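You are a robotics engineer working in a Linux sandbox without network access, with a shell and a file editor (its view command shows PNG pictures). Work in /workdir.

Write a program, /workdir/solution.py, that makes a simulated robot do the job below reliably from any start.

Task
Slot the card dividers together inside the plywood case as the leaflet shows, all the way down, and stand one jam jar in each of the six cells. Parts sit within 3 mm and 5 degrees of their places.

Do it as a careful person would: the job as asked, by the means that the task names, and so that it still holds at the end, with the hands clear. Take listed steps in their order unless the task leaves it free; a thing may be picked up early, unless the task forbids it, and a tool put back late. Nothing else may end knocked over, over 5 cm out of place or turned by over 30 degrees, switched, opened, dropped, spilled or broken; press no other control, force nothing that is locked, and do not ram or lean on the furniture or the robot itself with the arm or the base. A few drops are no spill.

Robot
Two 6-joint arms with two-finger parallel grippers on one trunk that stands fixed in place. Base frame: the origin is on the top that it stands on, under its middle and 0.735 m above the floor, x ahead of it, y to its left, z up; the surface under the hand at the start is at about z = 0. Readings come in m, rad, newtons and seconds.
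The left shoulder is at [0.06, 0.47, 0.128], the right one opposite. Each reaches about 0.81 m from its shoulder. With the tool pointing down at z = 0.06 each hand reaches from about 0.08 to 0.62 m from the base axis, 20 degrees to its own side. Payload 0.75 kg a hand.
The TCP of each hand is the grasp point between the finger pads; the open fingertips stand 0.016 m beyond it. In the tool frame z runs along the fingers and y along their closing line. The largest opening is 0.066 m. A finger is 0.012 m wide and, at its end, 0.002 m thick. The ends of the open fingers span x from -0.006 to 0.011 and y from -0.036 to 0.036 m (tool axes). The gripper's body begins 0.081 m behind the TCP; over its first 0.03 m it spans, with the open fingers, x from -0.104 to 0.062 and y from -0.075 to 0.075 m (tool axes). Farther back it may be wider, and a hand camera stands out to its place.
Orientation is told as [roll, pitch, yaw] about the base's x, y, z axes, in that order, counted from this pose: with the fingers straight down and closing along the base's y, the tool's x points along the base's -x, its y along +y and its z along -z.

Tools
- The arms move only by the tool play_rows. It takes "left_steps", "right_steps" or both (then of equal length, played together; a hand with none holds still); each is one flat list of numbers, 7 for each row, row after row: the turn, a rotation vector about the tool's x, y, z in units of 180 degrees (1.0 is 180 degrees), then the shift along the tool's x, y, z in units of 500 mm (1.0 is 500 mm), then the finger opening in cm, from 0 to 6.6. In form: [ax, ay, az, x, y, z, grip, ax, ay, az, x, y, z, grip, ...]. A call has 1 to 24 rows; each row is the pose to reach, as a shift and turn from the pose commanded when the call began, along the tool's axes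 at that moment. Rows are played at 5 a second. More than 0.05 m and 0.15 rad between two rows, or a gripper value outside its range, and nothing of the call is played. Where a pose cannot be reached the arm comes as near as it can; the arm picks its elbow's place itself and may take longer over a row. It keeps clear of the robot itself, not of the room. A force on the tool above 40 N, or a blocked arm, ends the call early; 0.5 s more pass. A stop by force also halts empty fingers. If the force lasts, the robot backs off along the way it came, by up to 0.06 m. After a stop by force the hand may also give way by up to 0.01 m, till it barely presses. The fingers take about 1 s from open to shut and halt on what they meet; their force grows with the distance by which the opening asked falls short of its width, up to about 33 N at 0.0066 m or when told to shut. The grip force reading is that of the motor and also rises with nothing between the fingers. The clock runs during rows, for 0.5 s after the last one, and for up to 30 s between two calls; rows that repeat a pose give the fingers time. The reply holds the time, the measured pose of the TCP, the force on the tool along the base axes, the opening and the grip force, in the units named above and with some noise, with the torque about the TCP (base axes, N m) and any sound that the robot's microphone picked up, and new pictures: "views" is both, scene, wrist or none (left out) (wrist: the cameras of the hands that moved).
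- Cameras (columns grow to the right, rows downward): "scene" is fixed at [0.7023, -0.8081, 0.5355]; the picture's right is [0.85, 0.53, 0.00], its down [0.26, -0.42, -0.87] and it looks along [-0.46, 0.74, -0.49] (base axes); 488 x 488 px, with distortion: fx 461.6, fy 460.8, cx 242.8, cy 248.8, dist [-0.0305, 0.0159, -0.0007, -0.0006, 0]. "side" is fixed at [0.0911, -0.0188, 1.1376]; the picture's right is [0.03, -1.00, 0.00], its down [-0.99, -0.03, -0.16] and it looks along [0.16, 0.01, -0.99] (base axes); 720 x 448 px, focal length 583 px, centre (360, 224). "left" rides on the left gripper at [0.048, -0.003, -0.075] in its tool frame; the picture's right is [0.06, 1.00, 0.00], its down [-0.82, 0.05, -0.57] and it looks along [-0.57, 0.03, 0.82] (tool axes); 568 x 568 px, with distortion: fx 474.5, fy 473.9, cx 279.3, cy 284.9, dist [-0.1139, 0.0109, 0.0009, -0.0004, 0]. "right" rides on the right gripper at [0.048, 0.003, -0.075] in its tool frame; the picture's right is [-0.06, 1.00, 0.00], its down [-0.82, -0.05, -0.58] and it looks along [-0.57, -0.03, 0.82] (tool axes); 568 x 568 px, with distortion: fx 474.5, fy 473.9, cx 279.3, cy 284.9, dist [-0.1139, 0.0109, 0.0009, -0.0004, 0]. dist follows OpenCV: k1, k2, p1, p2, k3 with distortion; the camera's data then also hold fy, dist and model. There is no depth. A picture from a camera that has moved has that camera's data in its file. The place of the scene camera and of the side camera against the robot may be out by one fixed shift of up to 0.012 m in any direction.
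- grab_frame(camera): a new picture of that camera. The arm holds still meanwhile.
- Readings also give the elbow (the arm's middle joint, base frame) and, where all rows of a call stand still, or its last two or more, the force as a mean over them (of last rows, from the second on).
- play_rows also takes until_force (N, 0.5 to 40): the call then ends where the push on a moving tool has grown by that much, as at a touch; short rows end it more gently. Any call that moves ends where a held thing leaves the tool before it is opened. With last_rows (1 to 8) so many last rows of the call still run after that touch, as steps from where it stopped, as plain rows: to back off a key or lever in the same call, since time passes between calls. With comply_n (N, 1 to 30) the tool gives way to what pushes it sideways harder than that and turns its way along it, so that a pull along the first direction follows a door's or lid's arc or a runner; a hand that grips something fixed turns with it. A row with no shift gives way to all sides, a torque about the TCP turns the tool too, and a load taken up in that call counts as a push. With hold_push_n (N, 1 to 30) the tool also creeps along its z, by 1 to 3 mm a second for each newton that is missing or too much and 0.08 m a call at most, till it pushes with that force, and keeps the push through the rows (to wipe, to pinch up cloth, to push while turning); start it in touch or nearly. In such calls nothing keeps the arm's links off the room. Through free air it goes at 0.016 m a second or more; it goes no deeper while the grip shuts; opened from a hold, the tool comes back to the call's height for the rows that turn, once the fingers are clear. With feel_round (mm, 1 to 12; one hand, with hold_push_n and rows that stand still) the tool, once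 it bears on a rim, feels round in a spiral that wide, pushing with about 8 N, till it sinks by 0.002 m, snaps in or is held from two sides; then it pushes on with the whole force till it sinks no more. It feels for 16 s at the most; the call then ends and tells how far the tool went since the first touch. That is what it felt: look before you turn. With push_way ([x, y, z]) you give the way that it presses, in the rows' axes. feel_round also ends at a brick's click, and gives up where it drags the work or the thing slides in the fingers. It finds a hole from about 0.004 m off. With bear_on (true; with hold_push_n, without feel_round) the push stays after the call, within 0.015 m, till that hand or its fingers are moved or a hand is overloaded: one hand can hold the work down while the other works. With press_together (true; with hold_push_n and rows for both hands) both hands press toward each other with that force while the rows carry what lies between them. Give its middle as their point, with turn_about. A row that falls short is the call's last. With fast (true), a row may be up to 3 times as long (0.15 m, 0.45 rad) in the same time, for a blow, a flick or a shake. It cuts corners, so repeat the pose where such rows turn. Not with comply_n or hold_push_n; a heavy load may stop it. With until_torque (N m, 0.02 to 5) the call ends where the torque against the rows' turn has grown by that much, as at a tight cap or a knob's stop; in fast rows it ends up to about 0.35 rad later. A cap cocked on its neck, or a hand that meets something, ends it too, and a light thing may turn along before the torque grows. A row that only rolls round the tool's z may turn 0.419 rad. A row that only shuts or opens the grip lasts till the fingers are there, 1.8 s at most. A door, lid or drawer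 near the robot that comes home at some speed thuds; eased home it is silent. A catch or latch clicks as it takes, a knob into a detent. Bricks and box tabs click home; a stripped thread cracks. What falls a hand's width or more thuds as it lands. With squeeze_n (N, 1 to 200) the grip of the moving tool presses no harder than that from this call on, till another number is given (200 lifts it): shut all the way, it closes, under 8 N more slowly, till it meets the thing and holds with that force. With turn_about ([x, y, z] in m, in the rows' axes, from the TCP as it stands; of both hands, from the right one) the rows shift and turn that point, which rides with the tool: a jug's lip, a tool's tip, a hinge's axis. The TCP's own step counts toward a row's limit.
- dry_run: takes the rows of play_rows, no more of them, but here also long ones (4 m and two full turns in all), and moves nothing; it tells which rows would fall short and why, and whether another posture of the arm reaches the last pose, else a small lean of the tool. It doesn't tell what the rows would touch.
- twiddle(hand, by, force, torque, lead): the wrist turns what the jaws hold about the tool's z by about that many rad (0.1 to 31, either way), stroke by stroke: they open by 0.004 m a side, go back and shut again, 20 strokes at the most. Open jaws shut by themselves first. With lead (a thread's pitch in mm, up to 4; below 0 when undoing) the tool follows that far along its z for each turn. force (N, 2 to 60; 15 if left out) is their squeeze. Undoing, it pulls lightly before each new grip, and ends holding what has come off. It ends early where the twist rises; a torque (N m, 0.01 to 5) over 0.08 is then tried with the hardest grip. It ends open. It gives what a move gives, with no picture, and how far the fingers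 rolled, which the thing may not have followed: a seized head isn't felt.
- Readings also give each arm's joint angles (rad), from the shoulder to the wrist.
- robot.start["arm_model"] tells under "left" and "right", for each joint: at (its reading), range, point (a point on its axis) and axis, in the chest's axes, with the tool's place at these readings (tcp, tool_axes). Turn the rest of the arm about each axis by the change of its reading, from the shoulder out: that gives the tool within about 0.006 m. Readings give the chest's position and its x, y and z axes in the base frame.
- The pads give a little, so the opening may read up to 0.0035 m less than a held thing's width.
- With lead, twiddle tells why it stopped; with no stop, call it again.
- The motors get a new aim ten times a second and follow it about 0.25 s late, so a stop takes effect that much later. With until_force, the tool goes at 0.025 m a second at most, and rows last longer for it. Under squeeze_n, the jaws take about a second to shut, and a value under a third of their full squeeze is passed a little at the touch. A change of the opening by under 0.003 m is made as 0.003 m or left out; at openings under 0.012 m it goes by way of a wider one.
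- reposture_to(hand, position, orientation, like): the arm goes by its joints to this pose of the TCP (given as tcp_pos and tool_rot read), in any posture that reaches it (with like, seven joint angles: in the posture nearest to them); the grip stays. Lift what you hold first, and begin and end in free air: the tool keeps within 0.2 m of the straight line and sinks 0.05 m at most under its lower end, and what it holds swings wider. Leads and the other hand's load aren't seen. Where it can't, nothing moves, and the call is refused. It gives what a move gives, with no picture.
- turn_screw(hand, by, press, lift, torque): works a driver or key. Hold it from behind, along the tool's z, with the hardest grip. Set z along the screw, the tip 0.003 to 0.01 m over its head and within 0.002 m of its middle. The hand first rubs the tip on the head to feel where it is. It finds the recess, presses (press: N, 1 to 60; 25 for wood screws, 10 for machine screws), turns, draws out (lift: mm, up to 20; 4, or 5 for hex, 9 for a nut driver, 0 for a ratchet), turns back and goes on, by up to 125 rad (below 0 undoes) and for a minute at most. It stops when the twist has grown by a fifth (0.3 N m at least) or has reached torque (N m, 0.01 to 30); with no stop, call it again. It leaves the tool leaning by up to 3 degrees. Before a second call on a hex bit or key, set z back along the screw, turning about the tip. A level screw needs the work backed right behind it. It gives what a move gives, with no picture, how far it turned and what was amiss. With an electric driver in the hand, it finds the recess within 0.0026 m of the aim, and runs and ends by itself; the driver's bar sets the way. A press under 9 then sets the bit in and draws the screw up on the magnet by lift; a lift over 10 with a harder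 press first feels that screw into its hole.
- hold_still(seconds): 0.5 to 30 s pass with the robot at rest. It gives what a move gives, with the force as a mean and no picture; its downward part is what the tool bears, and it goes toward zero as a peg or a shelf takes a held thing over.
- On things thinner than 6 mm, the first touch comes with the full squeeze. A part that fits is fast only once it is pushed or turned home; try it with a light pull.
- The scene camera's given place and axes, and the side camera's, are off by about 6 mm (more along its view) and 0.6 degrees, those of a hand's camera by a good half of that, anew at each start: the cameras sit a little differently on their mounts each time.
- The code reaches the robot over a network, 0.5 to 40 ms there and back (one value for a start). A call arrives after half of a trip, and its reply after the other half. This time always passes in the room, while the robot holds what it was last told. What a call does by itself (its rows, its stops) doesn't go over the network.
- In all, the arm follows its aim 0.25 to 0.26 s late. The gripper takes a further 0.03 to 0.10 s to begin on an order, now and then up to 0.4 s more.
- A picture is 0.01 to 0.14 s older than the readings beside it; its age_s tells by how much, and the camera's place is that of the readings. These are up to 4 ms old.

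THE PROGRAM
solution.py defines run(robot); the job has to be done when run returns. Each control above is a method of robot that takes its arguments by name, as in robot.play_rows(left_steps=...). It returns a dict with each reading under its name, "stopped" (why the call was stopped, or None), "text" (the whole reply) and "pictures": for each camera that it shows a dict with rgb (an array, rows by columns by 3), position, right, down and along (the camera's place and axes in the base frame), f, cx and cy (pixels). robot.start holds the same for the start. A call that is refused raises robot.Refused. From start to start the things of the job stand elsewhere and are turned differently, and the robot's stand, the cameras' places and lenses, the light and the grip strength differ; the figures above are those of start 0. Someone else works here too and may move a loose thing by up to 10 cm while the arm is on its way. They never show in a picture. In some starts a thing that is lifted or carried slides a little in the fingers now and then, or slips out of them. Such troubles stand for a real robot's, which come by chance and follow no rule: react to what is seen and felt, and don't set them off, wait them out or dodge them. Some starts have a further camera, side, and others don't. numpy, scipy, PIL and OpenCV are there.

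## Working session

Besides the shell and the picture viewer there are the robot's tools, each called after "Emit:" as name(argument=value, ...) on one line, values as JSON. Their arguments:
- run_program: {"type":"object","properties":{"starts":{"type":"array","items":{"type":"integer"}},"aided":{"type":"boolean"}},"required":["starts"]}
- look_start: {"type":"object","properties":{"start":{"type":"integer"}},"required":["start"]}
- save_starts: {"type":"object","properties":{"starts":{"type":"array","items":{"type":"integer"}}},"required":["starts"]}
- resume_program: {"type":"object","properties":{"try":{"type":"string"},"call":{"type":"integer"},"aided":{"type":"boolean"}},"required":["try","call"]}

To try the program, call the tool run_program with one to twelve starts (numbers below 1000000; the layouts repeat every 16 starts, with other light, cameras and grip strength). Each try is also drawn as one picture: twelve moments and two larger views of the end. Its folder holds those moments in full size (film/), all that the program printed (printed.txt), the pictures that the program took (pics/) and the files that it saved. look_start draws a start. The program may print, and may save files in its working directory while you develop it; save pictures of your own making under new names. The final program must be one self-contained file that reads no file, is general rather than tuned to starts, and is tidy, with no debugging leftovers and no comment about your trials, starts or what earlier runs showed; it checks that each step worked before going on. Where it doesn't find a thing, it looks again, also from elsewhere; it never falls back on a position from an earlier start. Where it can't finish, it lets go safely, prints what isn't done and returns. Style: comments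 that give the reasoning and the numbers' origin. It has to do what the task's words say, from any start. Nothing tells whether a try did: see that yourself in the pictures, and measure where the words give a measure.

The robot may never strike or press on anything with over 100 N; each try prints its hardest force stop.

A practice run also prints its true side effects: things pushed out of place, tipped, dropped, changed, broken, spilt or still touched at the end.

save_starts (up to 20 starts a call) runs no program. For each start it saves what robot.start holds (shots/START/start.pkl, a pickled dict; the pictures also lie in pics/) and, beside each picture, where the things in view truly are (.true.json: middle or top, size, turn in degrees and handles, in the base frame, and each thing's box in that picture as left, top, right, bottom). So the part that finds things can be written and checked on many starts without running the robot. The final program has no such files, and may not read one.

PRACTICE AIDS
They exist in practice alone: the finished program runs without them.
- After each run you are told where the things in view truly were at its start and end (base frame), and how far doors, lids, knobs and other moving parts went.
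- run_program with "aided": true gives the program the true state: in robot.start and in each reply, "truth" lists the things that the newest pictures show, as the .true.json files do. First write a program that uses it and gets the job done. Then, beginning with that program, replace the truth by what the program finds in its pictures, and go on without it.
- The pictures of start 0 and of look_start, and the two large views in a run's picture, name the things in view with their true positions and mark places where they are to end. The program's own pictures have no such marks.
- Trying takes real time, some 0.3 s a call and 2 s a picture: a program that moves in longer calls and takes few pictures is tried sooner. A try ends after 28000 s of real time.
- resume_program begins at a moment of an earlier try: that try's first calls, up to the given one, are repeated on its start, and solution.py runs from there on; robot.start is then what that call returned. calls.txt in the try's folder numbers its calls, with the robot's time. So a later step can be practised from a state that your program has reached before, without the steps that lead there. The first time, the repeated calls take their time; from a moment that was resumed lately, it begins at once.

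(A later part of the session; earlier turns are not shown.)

```bash
cd /workdir; cp solution.py /tmp/solution_015.py; python3 dev/score.py <<'E'
100: b 312 -70 50 -94; l 312 -70 42 -94; l 373 -74 42 -94; l 249 -66 42 -94; c 313 -40 42 176; c 318 23 42 -4; c 305 -163 42 176; c 310 -101 42 176; j 339 -135 53; j 286 -6 53; j 277 -130 53; j 343 -73 53; j 281 -69 53; j 347 -9 53
101: b 385 -16 50 176; l 385 -16 42 -4; l 388 46 42 -4; l 381 -77 42 176; c 415 -17 42 -94; c 354 -13 42 -93; c 292 -10 42 -93; c 478 -22 42 87; j 450 12 53; j 444 -50 53; j 321 -43 53; j 384 -47 53; j 388 15 53; j 325 20 53
102: b 308 27 50 -85; l 308 29 42 -85; l 370 34 42 -85; l 246 23 42 -85; c 310 -2 42 5; c 305 59 42 5; c 300 121 42 5; c 315 -65 42 5; j 282 -37 53; j 338 30 53; j 332 93 53; j 344 -30 53; j 270 89 53; j 277 27 53
103: b 328 107 50 -95; l 329 107 42 -95; l 390 101 42 -95; l 267 113 42 -95; c 326 76 42 -5; c 332 138 42 -6; c 320 15 42 -6; c 338 199 42 -6; j 365 166 53; j 292 49 53; j 303 172 53; j 359 104 53; j 354 43 53; j 297 111 53
104: b 198 125 50 169; l 199 125 42 -11; l 210 186 42 -11; l 187 64 42 -11; c 107 142 42 -101; c 290 108 42 -101; c 168 131 42 -101; c 229 120 42 -101; j 143 167 53; j 132 107 53; j 253 85 53; j 193 95 53; j 266 143 53; j 205 156 53
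106: b 291 -91 50 -88; l 229 -93 42 -88; l 352 -89 42 -88; l 290 -90 42 -88; c 289 -60 42 2; c 287 3 42 -178; c 294 -184 42 -178; c 292 -122 42 -178; j 260 -91 53; j 262 -153 53; j 323 -90 53; j 320 -26 53; j 322 -153 53; j 257 -29 53
107: b 307 48 50 173; l 308 47 42 -7; l 315 110 42 -7; l 300 -14 42 -7; c 338 44 42 -97; c 277 51 42 -97; c 400 36 42 -97; c 215 60 42 -97; j 251 88 53; j 312 77 53; j 241 25 53; j 373 72 53; j 304 16 53; j 365 10 53
108: b 366 74 50 -85; l 366 75 42 -85; l 427 80 42 -85; l 304 69 42 -85; c 369 44 42 5; c 363 106 42 5; c 373 -18 42 5; c 358 167 42 5; j 392 139 53; j 341 12 53; j 401 15 53; j 396 77 53; j 329 135 53; j 334 71 53
109: b 346 -13 50 -90; l 346 -12 42 -90; l 408 -13 42 -90; l 284 -12 42 -90; c 346 80 42 0; c 346 19 42 -1; c 345 -106 42 0; c 346 -44 42 0; j 316 51 53; j 316 -11 53; j 377 -13 53; j 315 -75 53; j 377 -76 53; j 377 48 53
E
ls runs/015_start105; ls runs/015_start105/pics | wc -l; ls runs/015_start105/pics | sed -n '1,60p' | tr '\n' ' '
```

```text
100 dividers 7/7 seats worst 1.1 mm 0.1 deg; jars 6/6 cells: 1.2 1.2 0.6 1.0 1.1 1.4
101 dividers 7/7 seats worst 1.1 mm 0.7 deg; jars 6/6 cells: 1.5 1.0 0.4 1.2 1.2 0.7
102 dividers 7/7 seats worst 1.2 mm 0.2 deg; jars 6/6 cells: 0.4 0.8 1.8 1.4 2.7 1.8
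103 dividers 7/7 seats worst 0.8 mm 0.6 deg; jars 6/6 cells: 0.4 0.8 0.7 0.5 0.8 1.3
104 dividers 7/7 seats worst 0.7 mm 0.3 deg; jars 6/6 cells: 0.1 0.9 1.9 0.5 1.5 1.0
106 dividers 7/7 seats worst 1.0 mm 0.1 deg; jars 6/6 cells: 1.1 0.9 1.5 1.9 2.3 1.1
107 dividers 7/7 seats worst 1.1 mm 0.2 deg; jars 6/6 cells: 2.2 1.8 1.0 1.2 1.2 0.7
108 dividers 7/7 seats worst 0.8 mm 0.2 deg; jars 6/6 cells: 0.6 2.2 1.0 0.7 1.6 1.2
109 dividers 7/7 seats worst 0.8 mm 0.8 deg; jars 6/6 cells: 1.8 2.0 0.2 0.5 1.2 1.1
calls.txt
film
film.png
pics
printed.txt
solution.py
728
000_left.json 000_left.png 000_right.json 000_right.png 000_scene.json 000_scene.png 000_side.json 000_side.png 005_left.json 005_left.png 008_left.json 008_left.png 013_left.json 013_left.png 020_left.json 020_left.png 025_right.json 025_right.png 030_right.json 030_right.png 035_right.json 035_right.png 039_right.json 039_right.png 045_right.json 045_right.png 049_right.json 049_right.png 055_right.json 055_right.png 060_right.json 060_right.png 065_right.json 065_right.png 070_right.json 070_right.png 074_left.json 074_left.png 079_left.json 079_left.png 084_left.json 084_left.png 089_left.json 089_left.png 094_left.json 094_left.png 099_left.json 099_left.png 1000_left.json 1000_left.png 1004_left.json 1004_left.png 1008_left.json 1008_left.png 1012_left.json 1012_left.png 1015_right.json 1015_right.png 1018_left.json 1018_left.png 
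```

```bash
cd /workdir; ls; ls runs | tail -15; wc -l src/*.py; ls runs/015_start105 runs/015_start105/pics | head -80
```

```text
dev
log.txt
pics
runs
shots
solution.py
src
start0
013_start64
014_start55
014_start61
014_start66
014_start69
015_start100
015_start101
015_start102
015_start103
015_start104
015_start105
015_start106
015_start107
015_start108
015_start109
   86 src/p0_head.py
  226 src/p1_shapes.py
  242 src/p2_vision.py
  111 src/p3_world.py
  223 src/p4_arm.py
  107 src/p5_room.py
  161 src/p6_eyes.py
  192 src/p7_plan.py
  452 src/p8_job.py
 1800 total
runs/015_start105:
calls.txt
film
film.png
pics
printed.txt
solution.py

runs/015_start105/pics:
000_left.json
000_left.png
000_right.json
000_right.png
000_scene.json
000_scene.png
000_side.json
000_side.png
005_left.json
005_left.png
008_left.json
008_left.png
013_left.json
013_left.png
020_left.json
020_left.png
025_right.json
025_right.png
030_right.json
030_right.png
035_right.json
035_right.png
039_right.json
039_right.png
045_right.json
045_right.png
049_right.json
049_right.png
055_right.json
055_right.png
060_right.json
060_right.png
065_right.json
065_right.png
070_right.json
070_right.png
074_left.json
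074_left.png
079_left.json
079_left.png
084_left.json
084_left.png
089_left.json
089_left.png
094_left.json
094_left.png
099_left.json
099_left.png
1000_left.json
1000_left.png
1004_left.json
1004_left.png
1008_left.json
1008_left.png
1012_left.json
1012_left.png
1015_right.json
1015_right.png
1018_left.json
1018_left.png
1021_left.json
1021_left.png
1024_right.json
1024_right.png
1027_right.json
1027_right.png
1030_left.json
1030_left.png
1033_right.json
1033_right.png
1036_left.json
```

```bash
cd /workdir; cat src/p6_eyes.py
```

```text
# ---------------------------------------------------------------- looking

SIGHT = np.array([-0.47, 0.0, 0.883])    # in the tool's axes: the middle of what the open fingers leave free
GOOD, FAIR = 0.68, 0.55                  # share of marks on an edge: chance gives about 0.35
SURPRISING = 25                          # chi-square with six freedoms exceeds this once in 3000 times


class Eyes:
    """Takes pictures and keeps the things' poses up to date."""

    def __init__(self, room):
        self.room, self.robot, self.belief, self.blank = room, room.robot, room.belief, {}
        for arm in room.arms:
            self.view(arm, self.robot.start["pictures"][arm.side])

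    def shoot(self, *arms):
        # A picture is up to 0.14 s older than the readings, so the arms first come to rest.
        arms[0].order("hold_still", seconds=0.6)
        return [self.view(arm, self.robot.grab_frame(camera=arm.side)["pictures"][arm.side]) for arm in arms]

    def view(self, arm, picture):
        """The picture, with the hand's own fingers and the other arm masked out."""
        view, back = View(picture, arm), inv(arm.camera())
        # The fingers are 0.09 m from the camera, so its seat's doubt moves them by many pixels.
        seat = np.sqrt(np.diag(self.belief.covariance)[self.belief.blocks[arm]][6:8].max())
        view.blank_out([(shape, back @ T) for shape, T in arm.parts()[:2]], 6 + seat * view.f[0] / 0.09)
        if arm.width > 0.06 or arm not in self.blank:    # kept to judge viewpoints by
            self.blank[arm] = copy.copy(view)
        view.blank_out([(shape, back @ T) for shape, T in arm.other.parts()], 6)
        return view

    def parts(self, thing, every=False):
        """Shapes and poses, in a thing's axes, of itself and of its landmarks or all that rides on it."""
        return [(thing.shape, np.eye(4))] + [(t.shape, t.local) for t in self.room.things
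                                             if t.holder is thing and (every or t.landmark)]

    def fit(self, view, thing, tries, at=None, root=None):
        """Fits the thing to the picture, from where it is believed to be or else from a pose and its doubt."""
        camera, parts, family = view.arm.camera(), self.parts(thing), self.parts(thing, True)
        others = [(t.shape, t.pose()) for t in self.room.things
                  if t.known() and t is not thing and t.holder is not thing]
        if at is None:
            at, spread = thing.pose(), self.belief.spread(self.belief.relative(view.arm, thing)[1])
        else:
            root = adjoint(inv(camera) @ at) @ root
            spread = root @ root.T + self.belief.spread(adjoint(inv(camera)) @ view.arm.effects(camera=True))
            if thing.round and lies(at):
                parts = family = [(FALLEN_JAR, np.eye(4))]

        def marks_at(seen):
            # On the table a thing stays upright: there it is the camera that is taken to be off.
            eye = at @ inv(seen) if thing.holder is None else camera
            return Marks(view, parts, seen, eye, others + [(shape, eye @ seen @ T) for shape, T in family])

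        # A fit that is only partly right is taken up again, and so is a fresh start near the guess.
        guess, best, rng = inv(camera) @ at, None, np.random.default_rng(0)
        for attempt in range(tries):
            aside = 0.7 * (attempt > 0) * np.linalg.cholesky(spread) @ rng.standard_normal(6)
            fit = align(marks_at, best.seen if attempt % 2 else step(aside) @ guess, guess, spread, rng)
            if fit and len(fit.marks) >= thing.marks_needed and (best is None or fit.quality > best.quality + 0.03):
                best = fit
            if best is None or best.quality > GOOD + 0.03:
                break
        return best

    def track(self, view, thing, tries=3):
        """True if the thing is where it should be, False if it isn't, None if it is out of sight."""
        fit = self.fit(view, thing, tries)
        if fit is None:
            return None
        if fit.quality < FAIR or self.belief.surprise(view.arm, thing, fit) > SURPRISING:
            return False
        self.belief.fuse(view.arm, thing, fit.marks)
        return True

    def hunt(self, view, thing, holder, spots, root):
        """Tries the thing at several spots, and takes it up at the one that fits best if that fits well."""
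        fits = [(self.fit(view, thing, 1 + 6 // len(spots), spot, root), spot) for spot in spots]
        fit, spot = max((f for f in fits if f[0]), key=lambda f: f[0].quality, default=(None, None))
        if fit is None or fit.quality < GOOD:
            return False
        if not thing.known() or thing.holder is not holder or self.belief.surprise(view.arm, thing, fit) > SURPRISING:
            thing.put(holder, spot if holder is None else inv(holder.pose()) @ spot, 3 * root)
        self.belief.fuse(view.arm, thing, fit.marks)
        return True

    def search(self, view, thing, middle, radius):
        """Looks for the thing on the table. One that was known has turned a little at most."""
        camera, others, any_way = view.arm.camera(), self.room.standing(but=thing), np.arange(0, np.pi, 0.07)

        def likely(spot):
            # One corner alone would fit a box turned by a quarter, and a lid alone a jar lying the other way.
            points = carry(inv(camera) @ spot, thing.ends if lies(spot) else thing.shape.skin)
            shown = view.shows(view.pixels(points)) & (not lies(spot) or cast(others, camera, points)[0] > 1)
            inside = any(shape.spans(carry(inv(T) @ spot, thing.shape.middle)) for shape, T in others)
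            return shown.mean() > 0.7 and not inside and gap([(thing.shape, spot)], others) > -0.006

        def among(spots, shift, yaw, stance=np.eye(4)):
            spots = list(itertools.islice(filter(likely, (spot @ stance for spot in spots)), 8))
            return self.hunt(view, thing, None, spots, on_table(shift, yaw, stance))

        if not thing.round:
            yaws = heading(thing.pose()) + np.arange(-0.7, 0.71, 0.07) if thing.known() else any_way
            return among(candidates(view, camera, self.parts(thing), middle, radius, yaws), 0.008, 0.06)
        yaws = [heading(thing.pose()) if thing.known() else 0.0]
        stands = among(candidates(view, camera, self.parts(thing), middle, radius, yaws), 0.008, 0.001)
        if stands or thing.last is None:    # only a jar that was lost from the hand may have fallen over
            return stands
        fallen = candidates(view, camera, [(JAR, LYING)], middle, radius, any_way)
        return among((spot @ upright(0, 0, flip) for spot in fallen for flip in (0, np.pi)), 0.006, 0.1, LYING)

    def gaze(self, arm, aim, distance, yaw, lean, roll=0.0):
        R = tool_axes(yaw, lean, roll)
        return pose(R, aim - R @ (distance * SIGHT + arm.seat[:3, 3]))

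    def worth(self, arm, q, things, focus):
        """How much a picture of the things from these readings would tell, in nats: about everything,
        or about the lengths that focus picks out of the state."""
        view, camera = self.blank[arm], arm.camera(q)
        scene, effects, blocks, hidden = self.room.standing() + self.room.body(arm.other), [], [], 0
        for thing in things:
            seen, moves = self.belief.relative(arm, thing, q)
            marks = Marks(view, self.parts(thing), seen, camera, scene)
            slopes = view.slopes(carry(seen, marks.points), marks.normals) / marks.noise(seen)[:, None]
            hidden += len(marks) < 2 * thing.marks_needed
            effects.append(moves)
            blocks.append(slopes.T @ slopes / 10)
        effects, information = np.concatenate(effects), block_diag(*blocks)
        if focus is None:
            nats = np.linalg.slogdet(np.eye(len(effects)) + self.belief.spread(effects) @ information)[1] / 2
        else:
            before = np.trace(self.belief.spread(focus))
            told = focus @ self.belief.gain(effects, information) @ information @ effects @ self.belief.covariance
            nats = 2 * np.log(before / (before - np.trace(told @ focus.T)))
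        return nats - 10 * hidden

    def take_stand(self, arm, things, focus=None, clear_of=(), anew=False):
        """Moves the arm to the most telling of some random viewpoints; a radian's way costs 0.4 nats."""
        room, rng = self.room, self.room.rng
        obstacles = room.obstacles(arm) + list(clear_of)
        aim = carry(things[0].pose(), things[0].shape.middle)
        stay = not anew and room.clearance(arm, arm.joints, obstacles) >= SAFE - 0.005
        stands, arm.grip = [arm.joints] if stay else [], OPEN
        for _ in range(4000):
            T = self.gaze(arm, aim + rng.normal(0, 0.012, 3), rng.uniform(0.2, 0.42), rng.uniform(-np.pi, np.pi),
                          rng.uniform(-0.4, 0.65), rng.uniform(-0.35, 0.35))
            if T[2, 3] > 0.16 and arm.spare(T) > 0.01:
                q = arm.joints_for(T)
                if (not anew or np.abs(q - arm.joints).max() > 0.35) and room.clearance(arm, q, obstacles) >= SAFE:
                    stands.append(q)
            if len(stands) == 20:
                break
        stands.sort(key=lambda q: 0.4 * np.abs(q - arm.joints).max() - self.worth(arm, q, things, focus))
        for q in stands[:4]:
            if q is arm.joints:
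                return arm.set_grip(OPEN) if arm.width < 0.06 else None
            if arm.other.load is None or room.route(arm, arm.pose(q)) is not None:
                return room.go(arm, arm.pose(q))
        raise Trouble(f"the {arm.side} hand finds no view of the {things[0].name}")
```

```bash
cd /workdir; cat src/p2_vision.py
```

```text
# ---------------------------------------------------------------- matching shapes to pictures

class View:
    """One picture of a hand camera. Points are in the camera's axes (right, down, along)."""

    def __init__(self, picture, arm):
        self.arm, self.rgb = arm, picture["rgb"]
        self.f = np.array([picture["f"], picture.get("fy", picture["f"])])
        self.centre = np.array([picture["cx"], picture["cy"]])
        self.dist = np.array(picture.get("dist", np.zeros(5)), float)
        self.image = cv2.GaussianBlur(self.rgb.astype(np.float32), (0, 0), 0.8)    # evens the grain
        self.size = np.array(self.rgb.shape[1::-1])
        self.free = np.ones(self.rgb.shape[:2], bool)

    def pixels(self, points):
        depth = np.maximum(points[..., 2], 1e-3)
        x, y = points[..., 0] / depth, points[..., 1] / depth
        k1, k2, p1, p2 = self.dist[:4]
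        rr = np.minimum(x * x + y * y, 2.0)    # the polynomial holds no farther out
        g = 1 + rr * (k1 + rr * k2)
        return self.centre + self.f * np.stack([x * g + 2 * p1 * x * y + p2 * (rr + 2 * x * x),
                                                y * g + p1 * (rr + 2 * y * y) + 2 * p2 * x * y], -1)

    def rays(self, pixels):
        rays = np.ones(pixels.shape[:-1] + (3,))
        rays[..., :2] = (pixels - self.centre) / self.f
        for _ in range(5):
            rays[..., :2] += (pixels - self.pixels(rays)) / self.f
        return rays

    def colours(self, pixels, image=None):
        grid = pixels.astype(np.float32)
        return cv2.remap(self.image if image is None else image, grid[..., 0], grid[..., 1],
                         cv2.INTER_LINEAR, borderMode=cv2.BORDER_REPLICATE)

    def shows(self, pixels):
        inside = ((pixels > 4) & (pixels < self.size - 5)).all(-1)
        u, v = np.moveaxis((pixels * inside[..., None]).astype(int), -1, 0)
        return inside & self.free[v, u]

    def blank_out(self, hands, margin):
        """Marks what the hands hide; hands are (shape, pose in the camera's axes)."""
        grid = np.stack(np.meshgrid(*[np.arange(3.5, n, 8) for n in self.size]), -1)
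        rays = self.rays(grid).reshape(-1, 3)
        hidden = np.any([np.isfinite(shape.hit(inv(T)[:3, 3], rays @ T[:3, :3])[0]) for shape, T in hands], 0)
        hidden = cv2.resize(hidden.reshape(grid.shape[:2]).astype(np.uint8), None, fx=8, fy=8,
                            interpolation=cv2.INTER_NEAREST)
        hidden = cv2.resize(hidden, tuple(map(int, self.size)), interpolation=cv2.INTER_NEAREST)
        self.free = self.free & (cv2.distanceTransform(1 - hidden, cv2.DIST_L2, 3) > margin)

    def slopes(self, points, normals):
        """Pixels moved along the normals for a small shift and turn of the points."""
        shift = np.stack([((self.pixels(points + 1e-6 * e) - self.pixels(points)) * normals).sum(1)
                          for e in (X, Y, Z)], 1) * 1e6
        return np.c_[shift, np.cross(points, shift)]


def cast(scene, camera, rays):
    """Depth, colour and share of light along a camera's rays. The light comes mainly from above:
    upright faces show a little over half as bright as level ones."""
    eye, rays = camera[:3, 3], rays @ camera[:3, :3].T
    depth = eye[2] / np.maximum(-rays[:, 2], 1e-3)
    colour, light = np.tile(np.array(TABLE, float), (len(rays), 1)), np.ones(len(rays))
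    for shape, T in scene:
        R = T[:3, :3]
        reach, normal, paint = shape.hit((eye - T[:3, 3]) @ R, rays @ R)
        first = reach < depth
        depth[first], colour[first] = reach[first], paint[first]
        light[first] = 0.58 + 0.42 * np.maximum(normal[first] @ R[2], 0)
    return depth, colour, light


class Marks:
    """Points on the edges that some shapes should show in a picture, 7 pixels apart.

    parts: (shape, pose) in the axes of what is tracked; seen: these axes in the camera's;
    camera and scene, in the base frame, tell what hides an edge and what lies behind it.
    """

    def __init__(self, view, parts, seen, camera, scene):
        self.view, self.round = view, bool(parts[0][0].drums)
        edges = np.concatenate([carry(seen @ T, shape.outline(inv(seen @ T)[:3, 3])) for shape, T in parts])
        start, along = edges[:, 0], edges[:, 1] - edges[:, 0]
        middle = start + along / 2
        length = norm(np.cross(along, middle), axis=1) / np.maximum((middle ** 2).sum(1), 0.005)
        count = np.clip(np.rint(length * view.f[0] / 7).astype(int), 1, 90) * (length * view.f[0] > 4)
        edge = np.repeat(np.arange(len(edges)), count)
        part = (np.arange(len(edge)) - (np.cumsum(count) - count)[edge] + 0.5) / count[edge]
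        points = start[edge] + along[edge] * part[:, None]
        keep = np.flatnonzero((points[:, 2] > 0.03) & view.shows(view.pixels(points)))
        keep = keep[(1 - cast(scene, camera, points[keep])[0]) * points[keep, 2] < 0.0004]
        at = view.pixels(points[keep])
        tangent = view.pixels(points[keep] + 1e-3 * along[edge[keep]]) - at
        normal = tangent[:, ::-1] * (-1, 1) / (norm(tangent, axis=1, keepdims=True) + 1e-12)
        ahead, behind = (cast(scene, camera, view.rays(at + s * 1.5 * normal)) for s in (1, -1))
        lighter = np.log(ahead[2] / behind[2])
        contrast = np.log(ahead[1] / behind[1]) + lighter[:, None]
        # Shade can turn a step in brightness round, unless it is large or that from a top to its side.
        # Then the hue has to tell, or else a step of either sign counts, where one face hides another.
        bright, apart = contrast.mean(1), np.abs(ahead[0] - behind[0]) > 0.008
        sure = ((np.abs(bright) > 0.48) | (bright * lighter > 0.1) & ~apart) & (not self.round)
        contrast -= (bright * ~sure)[:, None]
        either = norm(contrast, axis=1) < 0.2
        contrast[either] = 1
        clear = ~either | apart
        self.points, self.normals, self.either = carry(inv(seen), points[keep[clear]]), normal[clear], either[clear]
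        self.contrast = (contrast / norm(contrast, axis=1, keepdims=True))[clear]

    def __len__(self):
        return len(self.points)

    def profiles(self, seen, reach):
        """How much the colour changes the expected way, at half-pixel steps across each edge."""
        offsets = np.arange(-2 * int(reach) - 3, 2 * int(reach) + 4) / 2
        at = self.view.pixels(carry(seen, self.points))
        line = at[:, None] + offsets[:, None] * self.normals[:, None]
        tangent = (self.normals[:, ::-1] * (1, -1))[:, None]
        colour = sum(self.view.colours(line + k * tangent) for k in (-1.5, 0, 1.5)) / 3
        change, level = colour[:, 4:] - colour[:, :-4], cv2.blur(colour, (9, 1))[:, 2:-2] + 12
        # The edge lies where the plain change peaks; its strength is the change over the brightness.
        plain = (change / level.mean(1, keepdims=True) * self.contrast[:, None]).sum(2)
        strength = (change / level * self.contrast[:, None]).sum(2) * self.view.shows(line[:, 2:-2])
        plain[self.either], strength[self.either] = np.abs(plain[self.either]), np.abs(strength[self.either])
        return at, offsets[2:-2], plain, strength

    def match(self, seen, reach):
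        """Pairs each point with the likeliest edge within reach pixels."""
        at, offsets, plain, strength = self.profiles(seen, reach)
        before, here, after = plain[:, :-2], plain[:, 1:-1], plain[:, 2:]
        peak = (here >= before) & (here > after) & (strength[:, 1:-1] > 0.07)    # above the wood's grain
        merit = peak * np.sqrt(np.abs(strength[:, 1:-1])) * np.exp(-0.7 * (offsets[1:-1] / reach) ** 2)
        best = np.arange(len(at)), merit.argmax(1)
        fine = 0.25 * (before - after)[best] / np.minimum((before - 2 * here + after)[best], -1e-9)
        self.found = merit[best] > 0
        self.targets = at + (self.found * (offsets[1:-1][best[1]] + fine))[:, None] * self.normals

    def misses(self, seen):
        return ((self.targets - self.view.pixels(carry(seen, self.points))) * self.normals).sum(1)

    def noise(self, seen):
        """Half a pixel, twice that for a lid's hue, and a quarter of a millimetre for rounded edges."""
        return np.hypot(1.0 if self.round else 0.5, 0.00025 * self.view.f[0] / carry(seen, self.points)[:, 2])

    def weigh(self, seen, slack=1.5):
        # Neighbours on an edge share their error, so ten of them count as one measurement.
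        noise = self.noise(seen)
        self.weights = self.found / noise ** 2 / 10 / (1 + (self.misses(seen) / noise / slack) ** 2)

    def normal_equations(self, seen):
        slopes = self.view.slopes(carry(seen, self.points), self.normals)
        return slopes.T @ (slopes * self.weights[:, None]), slopes.T @ (self.weights * self.misses(seen))

    def agreeing(self, seen):
        return self.found & (np.abs(self.misses(seen)) < 2 * self.noise(seen))


class Fit:
    """A thing's pose in a camera's axes, as one picture shows it."""

    def __init__(self, seen, marks):
        self.seen, self.marks = seen, marks
        self.quality = marks.agreeing(seen).sum() / (len(marks) + 3)


def align(marks_at, seen, guess, spread, rng):
    """Moves a thing's pose in the camera's axes till its edges lie on the picture's.

    spread is the covariance of the guess. Random trials within it, drawn ever closer round
    the best ones, keep the fit from settling on a neighbouring, parallel edge.
    Returns None if too little of the thing is in view.
    """
    marks = marks_at(seen)
    if len(marks) < 12:
        return None
    stiffness = np.linalg.inv(spread)
    slopes = marks.view.slopes(carry(seen, marks.points), marks.normals)
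    searched = np.linalg.inv(stiffness + slopes.T @ slopes / len(marks) / 6.0 ** 2)    # 6 pixels at most
    blur = np.sqrt(np.mean((slopes @ searched * slopes).sum(1)))
    if blur > 1:
        _, offsets, _, strength = marks.profiles(seen, min(4 * blur + 3, 36))
        strength, mean = np.clip(strength, -0.1, 0.25).astype(np.float32), np.zeros(6)
        away = unstep(seen @ inv(guess))
        for shrink in (1.3, 0.7, 0.4, 0.2, 0.1):
            trials = mean + shrink * rng.standard_normal((600, 6)) @ np.linalg.cholesky(searched).T
            trials[0] = mean
            soft = cv2.GaussianBlur(strength, (0, 1), max(0.6 * shrink * blur, 1))
            column = np.clip(np.rint(2 * (trials @ slopes.T - offsets[0])).astype(int), 0, len(offsets) - 1)
            strain = ((trials + away) @ stiffness * (trials + away)).sum(1)
            mean = trials[(soft[np.arange(len(marks)), column].sum(1) - 0.1 * strain).argmax()]
        seen = step(mean) @ seen
    for reach in ((6, 4, 3) if blur > 3 else (4, 3)):
        if blur > 1 or reach == 3:
            marks = marks_at(seen)
            if len(marks) < 12:
                return None
        marks.match(seen, reach)
        for _ in range(3):
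            marks.weigh(seen, reach / 2)
            information, pull = marks.normal_equations(seen)
            away = unstep(seen @ inv(guess))
            seen = step(np.linalg.solve(information + stiffness, pull - stiffness @ away)) @ seen
    return Fit(seen, marks)


def candidates(view, camera, parts, middle, radius, yaws):
    """Likely spots of a thing on the table within radius of middle, the best first.

    The picture is laid flat at the height of the thing's top, where its top faces show in their
    true size, and brighter in red than the blue table and the shaded faces round them.
    A fallen jar is widest at its axis, and stands out by being redder than blue.
    """
    cell, points = 0.002, np.concatenate([carry(T, shape.skin) for shape, T in parts])
    top, tint = (JAR_R, (1, 0, -1)) if lies(parts[0][1]) else (points[:, 2].max(), (1, 0, 0))
    half = int(np.hypot(*points[:, :2].T).max() / cell) + 8
    ticks = np.arange(-half - int(radius / cell), half + int(radius / cell) + 1) * cell
    xs, ys = np.meshgrid(middle[0] + ticks, middle[1] + ticks)
    points = carry(inv(camera), np.stack([xs, ys, np.full(xs.shape, top)], -1))
    at = view.pixels(points)
    shown = cv2.erode((view.shows(at) & (points[..., 2] > 0.03)).astype(np.uint8), np.ones((3, 3), np.uint8))

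    def gradient(image):
        image = cv2.GaussianBlur(image, (0, 0), 0.7)
        return np.stack([cv2.Sobel(image, cv2.CV_32F, 1, 0), cv2.Sobel(image, cv2.CV_32F, 0, 1)], -1) / 8

    red = gradient(view.colours(at, np.log(cv2.GaussianBlur(view.image, (0, 0), 1.0) + 12) @ np.float32(tint)))
    red *= (shown / np.hypot(norm(red, axis=2), 0.08))[..., None]    # strong edges count alike
    red = cv2.GaussianBlur(red, (0, 0), 0.004 / cell)
    grid = np.stack(np.meshgrid(*[np.arange(-half, half + 1) * cell] * 2), -1).reshape(-1, 2)
    rays, eye = np.c_[grid, np.full(len(grid), -10.0)], np.array([0, 0, top + 10.0])
    face = np.any([shape.hit(carry(inv(T), eye), rays @ T[:3, :3])[0] < 1.0001 for shape, T in parts], 0)
    face = face.reshape(2 * half + 1, -1).astype(np.float32)
    best = which = None
    for yaw in yaws:
        turned = cv2.warpAffine(face, cv2.getRotationMatrix2D((half, half), -np.degrees(yaw), 1), face.shape)
        score = cv2.matchTemplate(red, gradient(turned), cv2.TM_CCORR)
        which = np.full(score.shape, yaw) if best is None else np.where(score > best, yaw, which)
        best = score if best is None else np.maximum(score, best)
    rows, columns = np.nonzero((best == cv2.dilate(best, np.ones((9, 9), np.uint8))) & (best > 0.25 * best.max()))
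    order = np.argsort(-best[rows, columns])[:50]
    return [upright(xs[0, c + half], ys[r + half, 0], which[r, c]) for r, c in zip(rows[order], columns[order])]
```

```bash
cd /workdir; sed -n 1,200p src/p8_job.py
```

```text
# ---------------------------------------------------------------- the job

def held_doubt(grip, slide):
    """The pads set a part's place across the fingers; in the plane between them it may slide and turn."""
    return doubt((slide, 0.0004, slide), (0.01, 12 * slide, 0.006), grip)


class Job:
    """The steps of the job. One that fails raises Trouble, and is taken up again from what is then seen."""

    def __init__(self, robot):
        room = self.room = Room(robot)
        self.eyes, self.planner, belief = Eyes(room), Planner(room), room.belief
        self.belief = belief
        self.case = Thing(belief, "case", case_shape(), 50)
        self.racks = [Thing(belief, "narrow rack", rack_shape(0.055, 3), 40),
                      Thing(belief, "wide rack", rack_shape(0.05, 4), 40)]
        # The guides' lead-ins end 70 mm above a long divider's seat; two crossing slots take hold
        # of each other between 33 and 27 mm above it; a jar is stood on the floor.
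        long, cross = card_shape(0.114, 4, BROWN, True), card_shape(0.082, 3, WHITE, False)
        self.longs = [Part(belief, "long divider", long, GUIDE_TOP - PLY, 0.036) for _ in range(3)]
        self.crosses = [Part(belief, "cross divider", cross, 0.034, 0.024) for _ in range(4)]
        self.jars = [Part(belief, "jar", JAR, CARD_H, 0.0) for _ in range(6)]
        self.parts = self.longs + self.crosses + self.jars
        room.things += [self.case] + self.racks + self.parts
        for rack, cards in zip(self.racks, (self.longs, self.crosses)):
            for i, card in enumerate(cards):
                groove = upright(0, (i - (len(cards) - 1) / 2) * RACK_PITCH, z=RACK_FLOOR)
                card.put(rack, groove, doubt((0.001, 0.0004, 0.0002), (0.01, 0.002, 0.003)))
                card.landmark = True

    # -- finding things

    def overviews(self, first, by):
        """Pictures from high up over all of the table in reach, then again from other sides."""
        spots = [(0.33, 0.03), (0.33, -0.03), (0.3, 0.25), (0.33, 0.45), (0.38, -0.3), (0.16, -0.18), (0.13, 0.15),
                 (0.5, -0.15), (0.48, 0.12), (0.4, -0.48), (0.42, 0.6), (0.02, -0.2), (0.02, 0.2)]
        turns = (0, 0.9, -0.9)
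        for aside, (x, y) in [*itertools.product(turns, first), *itertools.product(turns, spots)]:
            arm = by or (self.room.left if y > 0 else self.room.right)
            arm = arm.other if arm.load else arm
            yaw = np.arctan2(y - arm.shoulder[1], x - arm.shoulder[0]) + aside
            for distance, lean in itertools.product((0.45, 0.38), np.arange(-0.2, 0.6, 0.1)):
                goal = self.eyes.gaze(arm, np.array([x, y, 0.07]), distance, yaw, lean)
                if arm.spare(goal) > 0.01 and self.room.can_go(arm, goal):
                    arm.grip = OPEN
                    self.room.go(arm, goal)
                    yield self.eyes.shoot(arm)[0], (x, y)
                    break

    def find(self, things, first=(), by=None):
        """Looks round till all the things are found, beginning with some spots."""
        missing = list(things)
        for view, middle in self.overviews(first, by):
            for name in dict.fromkeys(thing.name for thing in missing):    # things of one name are alike
                for thing in [thing for thing in missing if thing.name == name]:
                    if not self.eyes.search(view, thing, middle, 0.24):
                        break
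                    missing.remove(thing)
            if not missing:
                return
        raise Trouble(f"a {missing[0].name} is nowhere to be seen")

    def spot(self, view, thing, tries=3):
        """Tracks a thing that stands on the table, or looks for it round where it was."""
        seen = self.eyes.track(view, thing, tries)
        return self.eyes.search(view, thing, thing.pose()[:2, 3], 0.12) if seen is False else seen

    def calibrate(self, arm, count, misses):
        """Pictures of the case from all round tell the joints' offsets and the camera's seat.
        After two misses it starts afresh from afar, where the whole case is in view."""
        good = 0
        for _ in range(30):
            if misses == 2:
                good = misses = 0
                arm.forget()
                self.find([self.case], [self.case.pose()[:2, 3]], arm)
            self.eyes.take_stand(arm, [self.case], anew=True)
            seen = self.spot(self.eyes.shoot(arm)[0], self.case, 12)
            good, misses = (good + 1, 0) if seen else (good, misses + 1)
            if good == count:
                return
        raise Trouble(f"the {arm.side} hand's camera can't make out the case")

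    def survey(self):
        """Finds the case, calibrates both arms on it, and finds the racks and the jars."""
        self.find([self.case])
        # The leaflet leans back from just behind the case, at 57 degrees; that space is left alone.
        corners = carry(self.case.pose(), self.case.shape.skin)
        wedge = [(x, y, z) for x, z in ((0, 0), (0.17, 0.28), (0.4, 0.28), (0.4, 0)) for y in (-0.35, 0.35)]
        self.room.keep_out[1:] = [(Shape().hull(np.array(wedge), spacing=1).finish(),
                                   upright(corners[:, 0].max() + 0.02, corners[:, 1].mean()))]
        # The first fits start from far off and may be partly wrong, so they only give a start for the next.
        for arm in self.room.arms:
            self.calibrate(arm, 2, misses=2)
            arm.forget()
        self.belief.loosen(self.case, on_table(0.01, 0.02))
        for arm in self.room.arms[::-1]:
            self.calibrate(arm, 7, misses=0)
        self.find([thing for thing in self.racks + self.jars if not thing.known()])
        return True

    # -- taking

    def take(self, arm, part, grip):
        """Looks twice on the way down, grips, and lifts."""
        def at(height):
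            return raised(part.pose(), height) @ grip

        def back(height):    # along the fingers, so that the part stays in view
            return at(0) @ pose(p=height / at(0)[2, 2] * Z)

        base = part.holder or part
        planned, part.source, arm.grip = part.pose(), (part.holder, part.local), OPEN
        self.room.go(arm, back(APPROACH), self.room.shaft(arm, part, planned, grip))
        self.belief.loosen(base, on_table(0.002, 0.01, base.pose()))
        for last in (False, True):
            view = self.eyes.shoot(arm)[0]
            if not self.spot(view, base):
                self.find([base], [base.pose()[:2, 3]])
                raise Trouble(f"the {base.name} wasn't seen where it had been")
            if part is not base and not part.landmark:
                self.eyes.track(view, part)
            if np.abs(part.offsets(planned)).max() > 0.012:
                raise Trouble(f"the {base.name} stands elsewhere")
            arm.grip = part.openings[0] if last else OPEN
            arm.line(at(0.027) if last else back(0.04))
        self.close_on(arm, part, grip)
        start, low = arm.pose(), carry(part.pose(), part.shape.skin)[:, 2].min()
        arm.line(raised(start, 0.025), 0.006, False)
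        arm.line(raised(start, max(CARRY - low, 0.03)), 0.015, base is not self.case)

    def close_on(self, arm, part, grip):
        """Sinks to the grip and shuts the fingers; the opening tells whether they have the part."""
        arrived = arm.sink(lambda height: raised(part.pose(), height) @ grip, 0, 0.007) < 0.004
        if arrived:
            arm.set_grip(0.0)
        if not (arrived and arm.holds(part)):
            arm.set_grip(part.openings[0])
            if part.holder is None:
                self.lose(part)
            raise Trouble(f"the fingers missed the {part.name}" if arrived else "the fingers met something")
        slid = unstep(inv(arm.pose()) @ part.pose() @ grip) * (1, 0, 1, 0, 1, 0)
        part.put(arm, step(slid) @ inv(grip), held_doubt(grip, 0.002))
        arm.load, part.seat, part.done = part, None, False

    def see_in_hand(self, view, arm):
        """Whether a picture tells how the hand holds its part, which may have slid or tipped. The hand's
        own camera sees a lid from close by, but a divider only edge on: that takes the other's."""
        part, telling = arm.load, (view.arm is arm) == arm.load.round
        seen = self.eyes.track(view, part)
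        if telling and seen is False:
            slides = [arm.pose() @ step((dx, 0, dz, 0, tilt, 0)) @ part.local for dx, dz, tilt in
                      itertools.product((0, -0.01, 0.01), (0, 0.008), (0, -0.07, 0.07, -0.15, 0.15, -0.25, 0.25))]
            seen = self.eyes.hunt(view, part, arm, slides, held_doubt(inv(part.local), 0.003))
        return telling and bool(seen)

    def see_load(self, arm, base, clear_of):
        """The free hand looks till the held part's place against the base is known to 0.6 mm."""
        part, eyes = arm.load, self.eyes
        seen = {part: False, self.case: base is not self.case}
        self.belief.loosen(part, held_doubt(inv(part.local), 0.002))
        self.belief.loosen(self.case, on_table(0.002, 0.01))
        for attempt in range(6):
            focus = part.sway(base)[[0, 1, 3, 4]]
            eyes.take_stand(arm.other, [part, self.case][:1 + (base is self.case)], focus, clear_of, attempt > 0)
            far, near = eyes.shoot(arm.other, arm)
            if base is self.case and self.spot(far, self.case):
                seen[self.case] = True
                eyes.track(near, self.case, 1)
            seen[part] |= self.see_in_hand(far, arm) | self.see_in_hand(near, arm)
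            spread = np.sqrt(np.diag(self.belief.spread(part.sway(base)[[0, 1, 3, 4]])).max())
            if all(seen.values()) and (spread < 0.0006 or attempt > 1 or base is not self.case):
                return
        if not seen[self.case]:
            self.find([self.case], [self.case.pose()[:2, 3]])
        raise Trouble(f"the held {part.name} and the case weren't both made out")

    def glance(self, arm):
        """Both cameras look from where they are. An end that catches tips a divider in the fingers
        with less force than the arm can feel, so only a picture tells."""
        part, before = arm.load, arm.load.local
        self.belief.loosen(part, held_doubt(inv(part.local), 0.001))
        self.belief.loosen(self.case, on_table(0.0007, 0.004))
        for view in self.eyes.shoot(arm.other, arm):
            self.eyes.track(view, self.case, 1)
            self.see_in_hand(view, arm)
        if np.abs(part.offsets(arm.pose() @ before)).max() > 0.004:
            raise Trouble(f"the {part.name} has moved in the fingers")

    # -- passing a part to the other hand

    def hand_over(self, giver, seat):
        """A divider can't stand by itself, so the other hand takes it in the air."""
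        card, taker = giver.load, giver.other
        spot, grip = self.planner.meeting(giver, seat)
        self.room.go(giver, spot @ inv(card.local))
        self.see_load(giver, taker, ())
        if np.abs(card.offsets(spot)).max() > 0.005:
            giver.line(spot @ inv(card.local))
```

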